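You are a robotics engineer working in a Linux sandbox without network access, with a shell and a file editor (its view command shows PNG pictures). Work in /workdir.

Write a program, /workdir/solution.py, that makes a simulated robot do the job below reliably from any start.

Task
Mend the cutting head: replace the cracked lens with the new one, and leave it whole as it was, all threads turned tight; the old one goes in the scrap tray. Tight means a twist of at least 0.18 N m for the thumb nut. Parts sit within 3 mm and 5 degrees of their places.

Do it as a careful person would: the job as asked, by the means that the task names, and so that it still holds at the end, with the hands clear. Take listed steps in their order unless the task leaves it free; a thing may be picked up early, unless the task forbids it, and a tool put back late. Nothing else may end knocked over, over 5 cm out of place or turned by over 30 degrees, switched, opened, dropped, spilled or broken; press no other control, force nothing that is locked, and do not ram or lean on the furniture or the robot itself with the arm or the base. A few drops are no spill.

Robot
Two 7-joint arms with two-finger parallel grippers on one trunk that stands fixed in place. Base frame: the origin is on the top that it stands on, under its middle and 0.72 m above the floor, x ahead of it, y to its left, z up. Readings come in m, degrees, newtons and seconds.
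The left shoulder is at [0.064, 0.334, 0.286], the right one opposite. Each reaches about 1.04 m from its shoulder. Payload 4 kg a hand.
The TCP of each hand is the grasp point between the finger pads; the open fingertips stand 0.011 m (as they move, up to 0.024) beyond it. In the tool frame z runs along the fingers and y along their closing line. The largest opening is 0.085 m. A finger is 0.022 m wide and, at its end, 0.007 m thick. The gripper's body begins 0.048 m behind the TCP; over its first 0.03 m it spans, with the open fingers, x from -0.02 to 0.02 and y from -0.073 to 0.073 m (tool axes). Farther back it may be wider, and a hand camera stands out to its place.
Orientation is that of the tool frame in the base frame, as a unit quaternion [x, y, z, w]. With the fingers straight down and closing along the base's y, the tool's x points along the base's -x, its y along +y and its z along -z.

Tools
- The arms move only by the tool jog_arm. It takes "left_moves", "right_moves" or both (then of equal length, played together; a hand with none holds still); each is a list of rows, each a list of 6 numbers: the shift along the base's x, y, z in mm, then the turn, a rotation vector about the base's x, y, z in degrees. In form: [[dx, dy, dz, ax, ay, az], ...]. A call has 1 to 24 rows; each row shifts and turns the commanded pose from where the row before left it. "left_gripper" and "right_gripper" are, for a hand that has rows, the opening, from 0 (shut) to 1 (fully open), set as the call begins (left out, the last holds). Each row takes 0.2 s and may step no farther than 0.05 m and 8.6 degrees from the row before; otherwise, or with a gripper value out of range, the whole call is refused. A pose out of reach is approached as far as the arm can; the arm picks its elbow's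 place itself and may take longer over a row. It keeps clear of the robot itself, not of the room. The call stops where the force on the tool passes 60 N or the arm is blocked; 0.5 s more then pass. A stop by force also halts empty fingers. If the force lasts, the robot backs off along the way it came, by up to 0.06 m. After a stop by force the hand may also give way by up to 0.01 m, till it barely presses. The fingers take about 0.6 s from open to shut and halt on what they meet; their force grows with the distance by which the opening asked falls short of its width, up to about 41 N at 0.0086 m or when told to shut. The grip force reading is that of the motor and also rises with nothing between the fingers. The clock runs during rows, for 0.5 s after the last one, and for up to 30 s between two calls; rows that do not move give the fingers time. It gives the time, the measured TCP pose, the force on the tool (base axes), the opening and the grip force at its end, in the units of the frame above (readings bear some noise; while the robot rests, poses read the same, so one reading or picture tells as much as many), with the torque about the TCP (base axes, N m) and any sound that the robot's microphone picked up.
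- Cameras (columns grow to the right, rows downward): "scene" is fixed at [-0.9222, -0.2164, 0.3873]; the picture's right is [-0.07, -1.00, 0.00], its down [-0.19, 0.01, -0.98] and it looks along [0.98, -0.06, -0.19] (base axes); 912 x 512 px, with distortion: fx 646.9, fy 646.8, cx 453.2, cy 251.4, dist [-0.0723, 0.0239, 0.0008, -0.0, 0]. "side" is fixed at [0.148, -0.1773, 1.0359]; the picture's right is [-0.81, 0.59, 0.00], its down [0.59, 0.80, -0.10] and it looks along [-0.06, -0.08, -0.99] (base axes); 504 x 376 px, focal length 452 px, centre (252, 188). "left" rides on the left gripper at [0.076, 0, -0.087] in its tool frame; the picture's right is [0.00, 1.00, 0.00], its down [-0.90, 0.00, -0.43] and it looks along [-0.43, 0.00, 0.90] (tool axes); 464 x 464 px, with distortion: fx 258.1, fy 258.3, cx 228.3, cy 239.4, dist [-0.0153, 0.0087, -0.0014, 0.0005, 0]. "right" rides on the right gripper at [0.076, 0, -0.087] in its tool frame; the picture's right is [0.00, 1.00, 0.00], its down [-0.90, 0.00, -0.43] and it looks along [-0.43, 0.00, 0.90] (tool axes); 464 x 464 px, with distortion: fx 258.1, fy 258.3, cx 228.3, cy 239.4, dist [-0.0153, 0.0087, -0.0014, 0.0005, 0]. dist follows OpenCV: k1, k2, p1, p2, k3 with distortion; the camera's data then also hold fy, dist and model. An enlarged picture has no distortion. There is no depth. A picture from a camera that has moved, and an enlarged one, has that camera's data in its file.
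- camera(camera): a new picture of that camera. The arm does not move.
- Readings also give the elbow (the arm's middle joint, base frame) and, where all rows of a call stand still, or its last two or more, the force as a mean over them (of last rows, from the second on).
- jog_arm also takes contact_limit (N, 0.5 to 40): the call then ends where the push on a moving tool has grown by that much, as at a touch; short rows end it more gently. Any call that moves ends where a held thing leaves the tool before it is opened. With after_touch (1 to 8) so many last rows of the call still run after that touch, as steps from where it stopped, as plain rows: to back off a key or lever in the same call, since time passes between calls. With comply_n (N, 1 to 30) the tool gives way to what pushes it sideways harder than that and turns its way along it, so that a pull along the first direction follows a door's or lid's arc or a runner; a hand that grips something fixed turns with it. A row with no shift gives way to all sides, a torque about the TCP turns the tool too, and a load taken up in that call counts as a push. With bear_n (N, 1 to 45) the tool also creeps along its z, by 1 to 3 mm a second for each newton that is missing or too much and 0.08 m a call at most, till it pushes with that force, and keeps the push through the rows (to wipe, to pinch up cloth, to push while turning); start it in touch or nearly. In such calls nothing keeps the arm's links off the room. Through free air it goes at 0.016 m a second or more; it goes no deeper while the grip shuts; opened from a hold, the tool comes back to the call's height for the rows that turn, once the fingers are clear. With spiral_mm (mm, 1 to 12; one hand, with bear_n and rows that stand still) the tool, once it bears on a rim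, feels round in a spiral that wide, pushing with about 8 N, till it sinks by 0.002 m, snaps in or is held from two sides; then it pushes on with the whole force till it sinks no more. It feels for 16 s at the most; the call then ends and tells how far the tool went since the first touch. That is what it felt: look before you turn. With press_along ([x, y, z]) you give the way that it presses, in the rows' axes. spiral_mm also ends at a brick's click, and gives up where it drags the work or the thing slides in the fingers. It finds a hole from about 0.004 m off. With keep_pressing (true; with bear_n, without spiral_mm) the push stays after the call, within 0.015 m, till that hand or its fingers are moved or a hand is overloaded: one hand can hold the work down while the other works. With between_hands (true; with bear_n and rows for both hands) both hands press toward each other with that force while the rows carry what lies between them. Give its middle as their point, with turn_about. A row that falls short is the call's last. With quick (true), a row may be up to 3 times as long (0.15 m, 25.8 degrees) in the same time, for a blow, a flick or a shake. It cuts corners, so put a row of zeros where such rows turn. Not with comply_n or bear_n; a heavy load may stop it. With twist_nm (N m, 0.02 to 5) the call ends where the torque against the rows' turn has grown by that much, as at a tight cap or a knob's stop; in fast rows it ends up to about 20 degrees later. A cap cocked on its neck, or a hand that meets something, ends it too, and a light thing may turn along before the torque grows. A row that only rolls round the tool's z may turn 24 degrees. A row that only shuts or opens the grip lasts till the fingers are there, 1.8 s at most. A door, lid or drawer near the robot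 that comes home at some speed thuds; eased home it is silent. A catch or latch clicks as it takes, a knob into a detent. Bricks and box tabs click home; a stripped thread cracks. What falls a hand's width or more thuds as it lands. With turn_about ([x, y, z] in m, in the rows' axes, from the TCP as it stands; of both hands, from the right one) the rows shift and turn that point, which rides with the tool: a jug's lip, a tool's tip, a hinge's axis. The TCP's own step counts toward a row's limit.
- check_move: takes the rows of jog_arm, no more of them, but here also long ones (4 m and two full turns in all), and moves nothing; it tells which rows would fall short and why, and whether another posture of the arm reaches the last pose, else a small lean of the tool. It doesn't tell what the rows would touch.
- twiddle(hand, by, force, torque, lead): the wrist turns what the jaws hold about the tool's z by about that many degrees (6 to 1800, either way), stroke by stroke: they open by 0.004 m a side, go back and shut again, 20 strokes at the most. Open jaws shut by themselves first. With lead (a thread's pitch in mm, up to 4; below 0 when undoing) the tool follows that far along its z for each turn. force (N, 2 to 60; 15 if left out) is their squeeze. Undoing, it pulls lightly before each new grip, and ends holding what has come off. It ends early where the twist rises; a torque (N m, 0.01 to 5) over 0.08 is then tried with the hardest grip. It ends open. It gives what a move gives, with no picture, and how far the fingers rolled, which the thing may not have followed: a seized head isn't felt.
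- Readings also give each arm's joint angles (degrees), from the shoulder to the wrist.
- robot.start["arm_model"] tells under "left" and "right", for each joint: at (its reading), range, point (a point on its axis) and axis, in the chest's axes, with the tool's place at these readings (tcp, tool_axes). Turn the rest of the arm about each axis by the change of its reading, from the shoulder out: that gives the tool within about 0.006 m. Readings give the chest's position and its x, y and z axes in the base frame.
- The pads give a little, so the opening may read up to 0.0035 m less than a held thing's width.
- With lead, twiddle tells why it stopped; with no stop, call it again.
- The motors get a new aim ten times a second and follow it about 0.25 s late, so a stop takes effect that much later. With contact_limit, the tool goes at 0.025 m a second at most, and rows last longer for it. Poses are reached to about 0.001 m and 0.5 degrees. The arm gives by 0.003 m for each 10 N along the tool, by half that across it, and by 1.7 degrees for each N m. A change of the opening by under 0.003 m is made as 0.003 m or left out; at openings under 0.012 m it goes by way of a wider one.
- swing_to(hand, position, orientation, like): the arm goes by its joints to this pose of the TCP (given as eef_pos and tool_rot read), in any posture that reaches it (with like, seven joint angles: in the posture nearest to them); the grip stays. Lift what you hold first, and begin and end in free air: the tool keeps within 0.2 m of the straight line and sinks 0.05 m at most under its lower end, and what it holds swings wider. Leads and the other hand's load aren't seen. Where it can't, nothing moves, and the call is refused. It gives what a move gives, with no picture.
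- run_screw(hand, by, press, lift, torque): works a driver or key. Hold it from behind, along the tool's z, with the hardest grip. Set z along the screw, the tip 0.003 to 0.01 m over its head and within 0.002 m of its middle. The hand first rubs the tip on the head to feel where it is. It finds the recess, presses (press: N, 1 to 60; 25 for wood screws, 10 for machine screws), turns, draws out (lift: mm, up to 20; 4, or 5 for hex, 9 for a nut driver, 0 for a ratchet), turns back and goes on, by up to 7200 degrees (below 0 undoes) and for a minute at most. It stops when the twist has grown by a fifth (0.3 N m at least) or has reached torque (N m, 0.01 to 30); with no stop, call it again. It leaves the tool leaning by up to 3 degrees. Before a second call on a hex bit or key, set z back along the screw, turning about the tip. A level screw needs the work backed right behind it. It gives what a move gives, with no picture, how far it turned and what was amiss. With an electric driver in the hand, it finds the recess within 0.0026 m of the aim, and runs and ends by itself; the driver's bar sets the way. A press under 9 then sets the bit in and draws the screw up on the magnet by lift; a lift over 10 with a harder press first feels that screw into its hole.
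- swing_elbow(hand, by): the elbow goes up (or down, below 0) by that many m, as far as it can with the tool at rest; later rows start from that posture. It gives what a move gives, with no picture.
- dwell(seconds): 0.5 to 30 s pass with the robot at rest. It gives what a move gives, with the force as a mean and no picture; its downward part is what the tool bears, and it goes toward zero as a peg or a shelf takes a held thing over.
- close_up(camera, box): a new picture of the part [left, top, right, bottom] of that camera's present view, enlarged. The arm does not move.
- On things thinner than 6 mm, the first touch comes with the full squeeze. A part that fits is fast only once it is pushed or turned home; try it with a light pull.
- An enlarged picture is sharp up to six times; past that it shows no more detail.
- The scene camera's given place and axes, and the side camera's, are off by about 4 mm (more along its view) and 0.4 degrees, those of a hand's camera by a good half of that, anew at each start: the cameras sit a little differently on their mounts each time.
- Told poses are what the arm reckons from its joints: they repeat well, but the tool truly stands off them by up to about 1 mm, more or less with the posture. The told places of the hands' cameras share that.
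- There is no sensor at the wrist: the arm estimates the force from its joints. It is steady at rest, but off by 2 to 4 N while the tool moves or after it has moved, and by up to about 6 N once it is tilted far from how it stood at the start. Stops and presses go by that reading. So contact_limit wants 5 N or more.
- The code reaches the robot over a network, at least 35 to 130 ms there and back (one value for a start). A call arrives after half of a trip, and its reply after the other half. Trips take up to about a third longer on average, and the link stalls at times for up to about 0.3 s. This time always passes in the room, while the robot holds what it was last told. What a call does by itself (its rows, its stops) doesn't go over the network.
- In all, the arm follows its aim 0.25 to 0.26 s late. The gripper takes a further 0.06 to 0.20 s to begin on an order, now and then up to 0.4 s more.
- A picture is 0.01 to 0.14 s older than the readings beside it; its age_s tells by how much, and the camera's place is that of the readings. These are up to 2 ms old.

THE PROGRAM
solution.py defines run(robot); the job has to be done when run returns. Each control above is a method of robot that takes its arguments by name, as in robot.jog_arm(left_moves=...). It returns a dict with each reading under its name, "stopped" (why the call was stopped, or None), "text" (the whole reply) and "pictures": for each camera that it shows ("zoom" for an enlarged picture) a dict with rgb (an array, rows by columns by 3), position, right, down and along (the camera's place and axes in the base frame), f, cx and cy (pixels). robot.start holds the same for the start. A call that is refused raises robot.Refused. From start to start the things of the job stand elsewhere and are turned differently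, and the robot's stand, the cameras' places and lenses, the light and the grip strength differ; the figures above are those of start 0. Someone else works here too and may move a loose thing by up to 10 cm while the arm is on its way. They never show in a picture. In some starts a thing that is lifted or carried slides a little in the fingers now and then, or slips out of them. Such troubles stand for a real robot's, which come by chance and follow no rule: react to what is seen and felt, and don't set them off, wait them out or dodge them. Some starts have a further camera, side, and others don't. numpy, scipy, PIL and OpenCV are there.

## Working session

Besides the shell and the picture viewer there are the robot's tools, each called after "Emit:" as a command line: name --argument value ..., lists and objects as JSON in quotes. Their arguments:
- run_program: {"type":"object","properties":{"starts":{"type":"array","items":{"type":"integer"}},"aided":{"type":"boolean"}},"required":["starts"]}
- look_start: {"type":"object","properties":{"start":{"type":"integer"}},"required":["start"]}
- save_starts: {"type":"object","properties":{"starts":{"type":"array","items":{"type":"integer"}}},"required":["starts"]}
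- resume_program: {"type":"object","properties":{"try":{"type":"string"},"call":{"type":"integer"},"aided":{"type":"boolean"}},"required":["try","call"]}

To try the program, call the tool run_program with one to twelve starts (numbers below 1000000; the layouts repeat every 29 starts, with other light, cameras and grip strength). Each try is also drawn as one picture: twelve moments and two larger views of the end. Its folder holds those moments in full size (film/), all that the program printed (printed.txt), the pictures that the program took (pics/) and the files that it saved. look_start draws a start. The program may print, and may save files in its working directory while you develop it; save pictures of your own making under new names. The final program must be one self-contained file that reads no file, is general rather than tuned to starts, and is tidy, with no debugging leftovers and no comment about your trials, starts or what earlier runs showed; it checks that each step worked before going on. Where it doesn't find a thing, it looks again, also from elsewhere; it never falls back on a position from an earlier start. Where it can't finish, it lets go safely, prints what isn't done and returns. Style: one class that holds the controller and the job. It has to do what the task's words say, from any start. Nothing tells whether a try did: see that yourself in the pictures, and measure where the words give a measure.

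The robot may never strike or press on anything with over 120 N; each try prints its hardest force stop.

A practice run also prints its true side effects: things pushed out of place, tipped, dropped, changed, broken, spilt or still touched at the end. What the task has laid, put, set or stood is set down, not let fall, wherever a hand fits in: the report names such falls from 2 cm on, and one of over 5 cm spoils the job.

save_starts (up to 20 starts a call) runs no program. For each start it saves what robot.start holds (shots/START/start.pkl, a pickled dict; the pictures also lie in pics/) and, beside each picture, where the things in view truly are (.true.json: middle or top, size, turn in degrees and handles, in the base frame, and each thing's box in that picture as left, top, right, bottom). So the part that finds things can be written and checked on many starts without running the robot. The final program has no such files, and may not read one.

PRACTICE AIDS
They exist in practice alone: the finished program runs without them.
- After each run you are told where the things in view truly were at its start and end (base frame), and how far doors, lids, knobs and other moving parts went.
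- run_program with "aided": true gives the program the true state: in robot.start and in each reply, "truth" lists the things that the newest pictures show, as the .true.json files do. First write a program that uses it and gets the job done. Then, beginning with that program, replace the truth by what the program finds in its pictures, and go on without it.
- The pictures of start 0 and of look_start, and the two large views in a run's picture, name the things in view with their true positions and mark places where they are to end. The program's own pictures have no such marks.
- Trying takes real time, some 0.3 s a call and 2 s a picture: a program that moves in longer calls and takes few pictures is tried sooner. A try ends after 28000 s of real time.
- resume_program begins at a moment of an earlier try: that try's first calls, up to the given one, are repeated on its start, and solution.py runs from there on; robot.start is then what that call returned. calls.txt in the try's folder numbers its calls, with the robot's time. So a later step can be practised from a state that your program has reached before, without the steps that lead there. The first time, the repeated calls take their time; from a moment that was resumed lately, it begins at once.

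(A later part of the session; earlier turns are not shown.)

```bash
cd /workdir; wc -l dev/main.py; sed -n 1,560p dev/main.py
```

```text
1505 dev/main.py
"""Mend the cutting head: take it apart, swap the lens, build it up again and tighten the nuts.

Lengths are in m and angles in degrees. A pose is a 4 x 4 matrix; a state is the same as
(x, y, z, yaw, pitch, roll). A part's frame lies in the middle of its underside. A hand's frame
lies in its TCP, with z toward the wrist and x toward the camera. An outline is a rounded
rectangle: (half length, half width, corner radius).
"""
import itertools
import re
from collections import Counter
from types import SimpleNamespace

import cv2
import numpy as np
from scipy.ndimage import distance_transform_edt, gaussian_filter1d
from scipy.optimize import least_squares
from scipy.spatial.distance import cdist
from scipy.spatial.transform import Rotation

# The robot.
SIDE = {'left': 1, 'right': -1}
OTHER = {'left': 'right', 'right': 'left'}
UPPER_ARM, FOREARM, WRIST = 0.4207, 0.3144, 0.3095
FULL_OPENING, OPENING, STROKE_OPENING = 0.085, 0.044, 0.034
FINGERTIP, PAD, PAD_END = 0.0235, 0.016, 0.019
MOST_LEAN = 58
LOW_ELBOW = 0.42
CAMERA = np.array([0.076, 0.0, 0.087])
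FINGERS_IN_VIEW = 0.07  # so far below the camera's axis, the black fingers begin
STATIONS = ((0.34, 0.24, -10), (0.30, 0.21, -85), (0.36, 0.45, 50), (0.52, 0.22, -10), (0.2, 0.66, 120))
STATION_HEIGHT = 0.40
FOLDED = np.array([0, -25, 110, 80, 23, 92, 0])

# The things.
PLATE = (0.04608, 0.01808, 0.0083)
KNOB, SHANK, HOLE, CONE, CONE_TIP = (0.0127,) * 3, (0.0065,) * 3, (0.0033,) * 3, (0.012,) * 3, (0.004,) * 3
TRAY, TRAY_INSIDE = (0.075, 0.055, 0.002), (0.067, 0.047, 0.002)
TRAY_FLOOR = 0.004
NUT_SLOPE = 74.5  # the tilt of a nut that lies on its knob's rim and its shank's tip
NOZZLE_SLOPE = 126.4  # the tilt of the nozzle block when it lies on a long edge and its cone
TIPPING = 52  # a plate set on a long edge at this tilt settles flat
HEAD_FOOT = (((0.05, 0.039, 0.002), 0.005), ((0.071, 0.012, 0.002), 0.008),
             ((0.03, 0.025, 0.002), 0.015), (PLATE, 0.036))
STUD, STUD_TOP, THREAD_TOP, HEAD_TOP = 0.034, 0.094, 0.090, 0.119
LEAD = 0.001 / 360
THREAD = (THREAD_TOP - 0.084) / LEAD
TIGHT = ((12, 0.23), (36, 0.19))  # so many torque readings in a row with this mean, in N m
OVER_STUDS, OVER_BENCH = 0.110, 0.055
PUSH = 0.055
LOOSE = ('bench', 'tray', 'astray')

# Colours, once the bench is balanced to BENCH_RGB: ranges of hue, saturation and value.
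BENCH_RGB = np.array([0.33, 0.49, 0.42])
COLOURS = {
    'green': ((132, 172), (0.17, 0.6), (0.16, 0.85)),
    'gold': ((36, 70), (0.25, 1), (0.3, 9)),
    'red': ((-18, 14), (0.45, 1), (0.1, 9)),
    'blue': ((200, 238), (0.45, 1), (0.3, 9)),
    'copper': ((10, 38), (0.45, 1), (0.2, 9)),
    'silver': ((-30, 330), (0, 0.17), (0.42, 9)),
    'black': ((-30, 330), (0, 1), (0, 0.3)),
}
SURE, DOUBTFUL, ROUGH = 0.6, 0.48, 0.4  # qualities of a sighting

# The map of the bench.
CELL, CORNER, CELLS = 0.0025, np.array([-0.3, -0.9]), (480, 720)
COARSE = 4
POST = 1.0  # the height that stands for the robot's own posts
LEVELS = np.array([0, 0.015, 0.03, 0.05, 0.07, 0.09, 0.12, 0.15, 0.18, 0.21, 0.24, 0.275])


def frame(x=0.0, y=0.0, z=0.0, yaw=0.0, pitch=0.0, roll=0.0):
    """The pose of a state; arrays give a stack of poses."""
    state = np.stack(np.broadcast_arrays(x, y, z, yaw, pitch, roll), -1).astype(float)
    pose = np.zeros(state.shape[:-1] + (4, 4))
    turn = Rotation.from_euler('ZYX', state[..., 3:].reshape(-1, 3), degrees=True)
    pose[..., :3, :3] = turn.as_matrix().reshape(state.shape[:-1] + (3, 3))
    pose[..., :3, 3] = state[..., :3]
    pose[..., 3, 3] = 1
    return pose


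def state_of(pose):
    angles = np.stack([np.arctan2(pose[..., 1, 0], pose[..., 0, 0]),
                       -np.arcsin(np.clip(pose[..., 2, 0], -1, 1)),
                       np.arctan2(pose[..., 2, 1], pose[..., 2, 2])], -1)
    return np.concatenate([pose[..., :3, 3], np.degrees(angles)], -1)


def carry(pose, points):
    return np.asarray(points) @ np.swapaxes(pose[..., :3, :3], -1, -2) + pose[..., None, :3, 3]


def wrap(angle):
    return (angle + 180) % 360 - 180


def combinations(*values):
    """Every combination of the values, as one flat array for each of them."""
    return [axis.ravel() for axis in np.meshgrid(*values, indexing='ij')]


def line(start, end, step, turn):
    """States from just after start up to end, no more than a step and a turn apart."""
    change = end - start
    count = max(1, np.ceil(np.linalg.norm(change[:3]) / step), np.ceil(np.abs(change[3:]).sum() / turn))
    return start + change * np.arange(1, count + 1)[:, None] / count


def outside(outline, x, y):
    """How far points lie outside an outline; below 0 within it."""
    length, width, radius = outline
    x, y = np.abs(x) - length + radius, np.abs(y) - width + radius
    return np.hypot(np.maximum(x, 0), np.maximum(y, 0)) + np.minimum(np.maximum(x, y), 0) - radius


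def rim(outline, z=0.0, spacing=0.003):
    """Points along an outline, and their outward normals."""
    length, width, radius = outline
    count = max(2, round(1.6 * radius / spacing))
    angles = np.radians((np.arange(4 * count) + 0.5) * 90 / count)
    normals = [np.c_[np.cos(angles), np.sin(angles)]]
    points = [np.sign(normals[0]) * (length - radius, width - radius) + radius * normals[0]]
    for normal in np.array([(1, 0), (-1, 0), (0, 1), (0, -1)]):
        half = (width if normal[0] else length) - radius
        steps = np.linspace(-half, half, round(2 * half / spacing))[:, None]
        points.append(normal * (length, width) + steps * normal[::-1])
        normals.append(normal + 0 * steps)
    points, normals = np.vstack(points), np.vstack(normals)
    return np.c_[points, np.full(len(points), z)], np.c_[normals, np.zeros(len(points))]


def prism(outline, low, high, spacing=0.008):
    return np.vstack([rim(outline, z, spacing)[0] for z in (low, high)])


def project(picture, points):
    ray = points - picture['position']
    depth = np.maximum(ray @ picture['along'], 1e-3)
    x, y = ray @ picture['right'] / depth, ray @ picture['down'] / depth
    k1, k2, p1, p2, k3 = picture.get('dist', np.zeros(5))
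    x, y = np.clip(x, -2, 2), np.clip(y, -2, 2)
    r = x * x + y * y
    gain = 1 + r * (k1 + r * (k2 + r * k3))
    u = x * gain + 2 * p1 * x * y + p2 * (r + 2 * x * x)
    v = y * gain + 2 * p2 * x * y + p1 * (r + 2 * y * y)
    return np.stack([picture['cx'] + picture['f'] * u, picture['cy'] + picture.get('fy', picture['f']) * v], -1)


def silhouette(picture, pose, pieces):
    """Points on the contour that a body of convex pieces shows in a picture, and the contour's way there."""
    pixels = [project(picture, carry(pose, piece)).astype(np.float32) for piece in pieces]
    hulls = [cv2.convexHull(corners, clockwise=True, returnPoints=False)[:, 0] for corners in pixels]
    points, ways = [], []
    for piece, hull in zip(pieces, hulls):
        for corner, way in zip(piece[hull], piece[np.roll(hull, -1)] - piece[hull]):
            count = max(1, round(15 * np.linalg.norm(way) / np.ptp(piece)))
            points += [corner + way * (k + 0.5) / count for k in range(count)]
            ways += [way / np.linalg.norm(way)] * count
    shown = [all(cv2.pointPolygonTest(corners[hull], pixel, True) < 0.5 for corners, hull in zip(pixels, hulls))
             for pixel in project(picture, carry(pose, points)).tolist()]
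    return np.array(points)[shown], np.array(ways)[shown]


def sample(image, pixels, border=cv2.BORDER_CONSTANT):
    pixels = pixels.astype(np.float32)
    return cv2.remap(image, pixels[..., 0], pixels[..., 1], cv2.INTER_LINEAR, borderMode=border)


def look_up(grid, points):
    index = np.clip(np.rint((points[..., :2] - CORNER) / CELL).astype(int), 0, np.array(CELLS) - 1)
    return grid[index[..., 0], index[..., 1]]


def stamp(grid, points, value):
    """Fill the convex hull of the points in a map."""
    corners = np.rint((points[:, :2] - CORNER) / CELL).astype(np.int32)[:, ::-1]
    cv2.fillConvexPoly(grid, cv2.convexHull(np.ascontiguousarray(corners)), float(value))


def widen(grid, margin):
    size = 2 * round(margin / CELL) + 1
    return cv2.dilate(grid, cv2.getStructuringElement(cv2.MORPH_ELLIPSE, (size, size)))


class HeadMender:
    """Controls both arms and does the job."""

    def __init__(self, robot):
        self.robot = robot
        self.reading = dict(robot.start)
        self.chest = np.array(robot.start['chest position'])
        self.shoulder = {hand: self.chest + (*robot.start['arm_model'][hand]['point'][0][:2], 0) for hand in SIDE}
        self.aim = {hand: self.measured(hand) for hand in SIDE}
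        self.hand = None
        self.fitter = None
        self.folded = {}
        self.rest = {}
        self.held = None
        self.grasp = None
        self.planned_grasp = None
        self.hand_points = self.hand_model(OPENING)

        self.balance = {}
        self.camera_error = {}
        self.head_measured_by = None
        x, y = np.meshgrid(*(CORNER[i] + CELL * np.arange(CELLS[i]) for i in (0, 1)), indexing='ij')
        self.ground = np.stack([x, y, 0 * x], -1)
        self.relief = np.full(CELLS, LEVELS[-1], np.float32)
        self.bench = np.zeros(CELLS, np.float32)
        self.crest = np.zeros(CELLS, np.float32)

        self.head = self.thing('cutting head', 'silver', PLATE, 0.084)
        self.tray = self.thing('scrap tray', 'red', TRAY, 0.03)
        self.old_lens = self.thing('cracked lens', 'gold', PLATE, 0.012, frame(z=0.036))
        self.new_lens = self.thing('new lens', 'gold', PLATE, 0.012, frame(z=0.036))
        self.covers = [self.thing('spacer plate', 'red', PLATE, 0.010, frame(z=0.048)),
                       self.thing('window cell', 'blue', PLATE, 0.012, frame(z=0.058)),
                       self.thing('nozzle block', 'silver', PLATE, 0.014, frame(z=0.070),
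                                  [prism(PLATE, 0, 0.014), np.vstack([rim(CONE, 0.014)[0], rim(CONE_TIP, 0.033)[0]])])]
        self.nuts = [self.thing(name, 'black', KNOB, 0.035, frame(x=x, z=0.084),
                                [prism(KNOB, 0.0226, 0.035, 0.002), prism(SHANK, 0, 0.0226, 0.002)])
                     for name, x in (('first thumb nut', STUD), ('second thumb nut', -STUD))]
        self.parts = [self.old_lens, self.new_lens, *self.covers, *self.nuts]
        self.idle_twists = {hand: [] for hand in SIDE}

    @staticmethod
    def thing(name, colour, outline, height, seat=None, pieces=None):
        """A thing's record. Its place is 'head', 'bench', 'tray' or 'hand'; 'astray' where it has
        toppled or lies on something else; None while unknown. Misses count the failed grasps, and
        balks how often a hand that held it found no way to a place."""
        pieces = pieces or [prism(outline, 0, height)]
        return SimpleNamespace(name=name, colour=colour, outline=outline, height=height, seat=seat,
                               pieces=pieces, shell=np.vstack(pieces), middle=pieces[0].mean(0),
                               is_nut=outline == KNOB, pose=None, place=None, tight=True, misses=0, balks=Counter())

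    # ---------------------------------------------------------------- the job

    def mend(self):
        try:
            self.survey()
            self.choose_hand()
            for part in (*self.nuts, *self.covers[::-1]):
                self.bring(part, 'bench')
            self.bring(self.old_lens, 'tray' if self.can_bring(self.old_lens, self.hand, 'tray') else 'bench')
            for part in (self.new_lens, *self.covers, *self.nuts):
                self.bring(part, 'head')
            if self.old_lens.place == 'tray':
                self.revisit_tray()
            self.bring(self.old_lens, 'tray')
        except (RuntimeError, self.robot.Refused) as trouble:
            print(f'Stopped: {trouble}.')
        try:
            self.withdraw()
        except (RuntimeError, self.robot.Refused) as trouble:
            print(f'The hand could not withdraw: {trouble}.')
        self.report()

    def report(self):
        undone = [f'the {part.name} is not on the head' for part in self.parts[1:] if part.place != 'head']
        undone += [f'the {nut.name} is not tightened' for nut in self.nuts if not nut.tight]
        if self.old_lens.place != 'tray':
            undone.append('the cracked lens is not in the scrap tray')
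        print('Not done: ' + '; '.join(undone) + '.' if undone else 'The cutting head is mended.')

    def withdraw(self):
        """Set down whatever is still held and take the hand clear of the work."""
        if self.hand is None:
            return
        part = self.held
        if self.still_held() and part.place == 'hand':
            self.put(part, 'bench')
            if self.still_held():
                height = carry(self.held_pose(), part.shell)[:, 2].min()
                self.lower(frame(z=-height) @ frame(*self.aim[self.hand]), 0.005)
                part.place, part.pose = 'astray', self.held_pose()
        self.release()
        self.rise(max(0.16 - self.aim[self.hand][2], 0))
        self.travel(self.station(self.hand, 0))

    def survey(self):
        """Look the bench over with both hand cameras, map it and find head, new lens and tray."""
        for height, radius in ((0.02, 1.0), (0.1, 0.59)):
            goals = {}
            for hand, state in self.aim.items():
                out = state[:2] - self.shoulder[hand][:2]
                place = self.shoulder[hand][:2] + out * min(1, radius / np.linalg.norm(out))
                goals[hand] = np.r_[place, np.clip(0.335, state[2], state[2] + height), state[3:]]
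            self.move_both(goals)
        wanted = (self.head, self.new_lens, self.tray)
        for number in range(len(STATIONS)):
            if number >= 3 and all(thing.place for thing in wanted):
                break
            self.move_both({hand: state_of(self.station(hand, number)) for hand in SIDE})
            for hand in SIDE:
                self.rest.setdefault(hand, self.reading[hand + '_joint angles'])
                picture = self.look(hand)
                for thing in wanted:
                    if thing.place is None:
                        self.find(thing, picture, ROUGH)
        self.move_both({hand: state_of(self.station(hand, 0)) for hand in SIDE})
        for thing in wanted:
            if thing.place is None:
                raise RuntimeError(f'the {thing.name} is nowhere to be seen')
        for part in (self.old_lens, *self.covers, *self.nuts):
            part.place, part.pose = 'head', self.head.pose @ part.seat

    def choose_hand(self):
        """Work with the arm that gets at all the seats with the plainest grasps."""
        def awkwardness(hand):
            return sum(next((rank for rank, grasp in enumerate(self.grasps(part))
                             if len(self.seatings(part, hand, grasp))), 99) for part in (self.old_lens, *self.nuts))
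        self.fitter = min(SIDE, key=awkwardness)
        self.take_turn(self.fitter, self.head.pose)

    def bring(self, part, place):
        """Get a part to the head, the bench or the tray, whatever happens to it on the way."""
        for tries_left in range(12, -1, -1):
            if part.place is None:
                self.search(part)
            if part.place == place and (part.tight or place != 'head'):
                return
            if self.held or not tries_left:
                break
            stop = self.approach(part, place)
            if stop is None:
                self.make_way(part)
            elif self.pick(part):
                self.put(part, stop)
        raise RuntimeError(f'the {part.name} would not go to the {place}')

    def approach(self, part, place):
        """Put a hand over the part, set for a grasp. Gives where that grasp can take the part: to the
        place itself, or to the bench, to be taken anew there; None if neither hand gets at it."""
        for stop in dict.fromkeys((place, 'bench')):
            for hand in sorted((self.hand, OTHER[self.hand]), key=lambda hand: part.balks[hand, stop]):
                if not self.can_bring(part, hand, stop):
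                    continue
                at_head = 'head' in (part.place, stop)
                self.take_turn(hand, self.head.pose if at_head else part.pose)
                if at_head and self.head_measured_by != hand:
                    self.measure_head()
                options = self.options(part, hand, stop)
                tried = list(itertools.islice(options, part.misses + 2 * part.balks[hand, stop]))
                for grasp, pose in itertools.chain(itertools.islice(options, 8), tried):
                    if self.travel(self.lifted(pose, part.place) @ grasp, pose @ grasp):
                        self.grasp, self.planned_grasp, part.pose = grasp, grasp, pose
                        return stop
        return None

    def make_way(self, part):
        """For a part that no grasp gets at: look at it again from elsewhere; if that does not help,
        shift a part that lies close by, or else push it into the open."""
        if part.place == 'head':
            raise RuntimeError(f'neither hand gets at the {part.name}')
        part.misses += 1
        self.clear_map(part, part.pose)
        if part.misses > 1:
            for other in self.neighbours(part):
                if self.approach(other, 'bench'):
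                    if self.pick(other):
                        self.put(other, 'bench')
                    if other.place is None:
                        self.search(other)
                    return
            if any(self.push(part, hand) for hand in (self.hand, OTHER[self.hand])):
                part.misses = 0
        self.search(part, skip=max(part.misses, 1))

    def neighbours(self, part):
        """The loose parts that lie within a finger's room of a part, the nearest first."""
        gaps = [(cdist(carry(part.pose, part.shell), carry(other.pose, other.shell)).min(), other)
                for other in self.parts if other is not part and other.place in LOOSE]
        return [other for gap, other in sorted(gaps, key=lambda pair: pair[0]) if gap < 0.022]

    def push(self, part, hand):
        """Give the part a gentle push with the fingers shut. Tells whether the hand found a way to."""
        pushes = self.pushes(part, hand)
        if not pushes:
            return False
        self.take_turn(hand, part.pose)
        self.grip(0)
        start, end = next((push for push in pushes if self.travel(self.lifted(push[0], 'bench'), push[0])), (None,) * 2)
        if start is not None:
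            if self.lower(start, 0.005) < 0.003:
                self.drive(line(self.aim[hand], self.unwound(end), 0.005, 6), contact_limit=8)
            self.rise(2 * OVER_BENCH)
        self.release()
        return start is not None

    def pick(self, part):
        """From over the part: see that it is still there, take it and lift it clear. One that keeps showing
        from elsewhere, but not from here, is felt for. Tells whether it is held."""
        source = part.place
        if source != 'head' and part.misses < 2 and not (self.in_place(part, 0.008) and part.place != 'head'):
            part.misses += part.place is None
            return False
        over = self.lifted(part.pose, source) @ self.grasp
        self.align(over)
        taken = self.lower(part.pose @ self.grasp, 0.005) < 0.003 and self.take_hold(part)
        if taken and source == 'head' and part.is_nut:
            taken = self.unscrew(part)
        if taken:
            part.place, part.misses = 'hand', 0
        else:
            part.misses += 1
            self.release()
        self.rise(over[2, 3] - self.aim[self.hand][2])
        if not taken:
            self.inspect(part)
        return self.still_held()

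    def put(self, part, place):
        """Carry the held part to a place and leave it there; failing that, on the bench or back where it lay."""
        for attempt in range(8):
            grasp = self.planned_grasp
            goal = next((goal for goal in self.goals(part, self.hand, grasp, place)[:8]
                         if self.travel(self.lifted(goal, place) @ grasp, goal @ grasp)), None)
            if not self.still_held() or goal is None and place == 'astray':
                return
            if goal is not None:
                if place == 'head' or attempt:
                    self.measure_grasp(part)
                if (place != 'tray' or self.tray_in_place()) and self.leave(part, goal, place):
                    return
            if goal is None or attempt > 2 and place in ('head', 'tray'):
                part.balks[self.hand, place] += 1
                place = 'astray' if place == 'bench' else 'bench'

    def leave(self, part, goal, place):
        """From over its goal: set the part down, let go and see where it is. Tells whether the hand is rid of it."""
        over = self.lifted(goal, place) @ self.grasp
        self.align(over)
        if not (self.thread_on(part, goal) if place == 'head' else self.set_down(part, goal)):
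            self.rise(over[2, 3] - self.aim[self.hand][2])
            return not self.still_held()
        part.place, part.pose = place, goal
        if place != 'head' and not part.is_nut:
            part.pose = frame(*goal[:2, 3], TRAY_FLOOR * (place == 'tray'), state_of(goal)[3])
        screwed = place == 'head' and part.is_nut and self.screw(part)
        self.release()
        self.rise(over[2, 3] - self.aim[self.hand][2])
        if screwed and self.is_down(part):
            part.tight = True
        elif place == 'tray' and not self.tray_in_place():
            part.place = None
        else:
            self.inspect(part)
        return True

    def set_down(self, part, goal):
        """Lower the held part till it rests. Where something is in the way, the map notes it."""
        left = self.lower(frame(z=-0.002) @ goal @ self.grasp, 0.005)
        if left > 0.009 and self.holding():
            stamp(self.relief, carry(goal, part.shell), left)
        return left <= 0.009 and self.holding()

    def thread_on(self, part, seat):
        """Lower the held part over the studs: a plate onto its seat, a nut to the start of the thread."""
        def at(height):
            return frame(z=height - seat[2, 3]) @ seat @ self.grasp
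        self.align(at(STUD_TOP + 0.004))
        if self.lower(at(THREAD_TOP - 0.002), 0.0015) > 0.0035 and self.holding():
            self.drive(np.tile(self.aim[self.hand], (3, 1)), bear_n=8, spiral_mm=4)
            self.aim[self.hand] = self.measured(self.hand)
        if not self.holding() or self.held_pose()[2, 3] > THREAD_TOP + 0.002:
            return False
        if part.is_nut:
            return True
        down = frame(*self.aim[self.hand])
        down[2, 3] = at(seat[2, 3] - 0.0015)[2, 3]
        return self.lower(down, 0.004, 12) < 0.004 and self.holding()

    def tray_in_place(self):
        """Tells whether the tray stands where it stood; if not, it is found anew."""
        stayed = self.in_place(self.tray, 0.004)
        if self.tray.place is None:
            self.search(self.tray)
        return stayed

    def revisit_tray(self):
        """See that the cracked lens still lies in the tray."""
        if any(self.travel(view) for view in self.views(self.tray.pose[:3, 3], 0.2, 0.06, 0.04)):
            if not (self.tray_in_place() and self.inspect(self.old_lens)):
                self.old_lens.place = None

    # ---------------------------------------------------------------- threads

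    def unscrew(self, nut):
        """Turn the gripped nut stroke by stroke till it lifts off its stud. Tells whether it is held."""
        low, high = self.arc(nut, self.hand, self.planned_grasp)
        turned, needed = 0, THREAD - 100 if nut.tight else 0
        nut.tight = False
        for _ in range(80):
            turned += self.turn(self.stroke(high, LEAD))
            if turned > needed and self.comes_free():
                return True
            if turned > 2 * THREAD:
                break
            if not self.regrip(nut, low, min(turned, THREAD) * LEAD):
                return False
        raise RuntimeError(f'the {nut.name} does not come off')

    def screw(self, nut):
        """Run the gripped nut down its thread, then go on in small steps till it is tight. The torque
        readings are noisy, so many are averaged. Tells whether the nut stayed on its stud."""
        low, high = self.arc(nut, self.hand, self.planned_grasp)
        turned, caught, twists = 0, False, []
        for _ in range(80):
            if turned < THREAD - 150:
                turned += self.turn(self.stroke(max(low, self.aim[self.hand][3] + turned - THREAD + 100), LEAD))
            if turned > 450 and not caught:
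                caught = not self.comes_free()
                if not caught:
                    turned = 0
                    self.lower(frame(z=-0.006) @ frame(*self.aim[self.hand]), 0.0015)
            for state in self.stroke(low, LEAD, 8) if turned >= THREAD - 150 else ():
                turned += self.turn([state])
                twists.append(self.twist() - np.mean(self.idle_twists[self.hand]))
                if any(len(twists) >= count and np.mean(twists[-count:]) >= twist for count, twist in TIGHT):
                    return True
            if turned > 2 * THREAD:
                break
            if not self.regrip(nut, high, max(THREAD - turned, 0) * LEAD):
                return False
        raise RuntimeError(f'the {nut.name} does not get tight')

    def is_down(self, nut):
        """See whether a nut has come down its stud all the way."""
        picture = self.zoom(self.hand, carry(nut.pose, nut.shell))
        pose, quality = self.fit(nut, picture, nut.pose, (0.0002, 0.0002, 0.004, 0, 0, 0))
        return quality > 0.25 and pose[2, 3] < nut.pose[2, 3] + 0.003

    def twist(self):
        return self.reading[self.hand + '_ft_torque'][2]

    def stroke(self, yaw, lead=0.0, rate=14):
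        """States that turn the hand about the nut's axis toward a yaw, as far as the arm can, following the lead."""
        start = self.aim[self.hand]
        axis = (frame(*start) @ np.linalg.inv(self.grasp))[:2, 3]
        if np.linalg.norm(axis - start[:2]) < 0.0008 and np.hypot(*start[4:]) < 0.8:
            axis = start[:2]
        else:
            rate = 8
        count = 1 + int(abs(yaw - start[3]) / rate)
        angles = np.linspace(0, yaw - start[3], count + 1)[1:25]
        states = state_of(frame(*axis, angles * lead, angles) @ frame(*-axis) @ frame(*start))
        states[:, 3] = start[3] + angles
        short = self.first_short(states)
        return states if short is None else states[:max(short - 1, 0)]

    def turn(self, states):
        """Go through the states; gives the angle turned."""
        yaw = self.aim[self.hand][3]
        self.drive(states)
        return abs(self.aim[self.hand][3] - yaw)

    def regrip(self, nut, yaw, height):
        """Let go of the nut, turn back to a yaw and take it again, at a height over its seat."""
        self.release(STROKE_OPENING)
```

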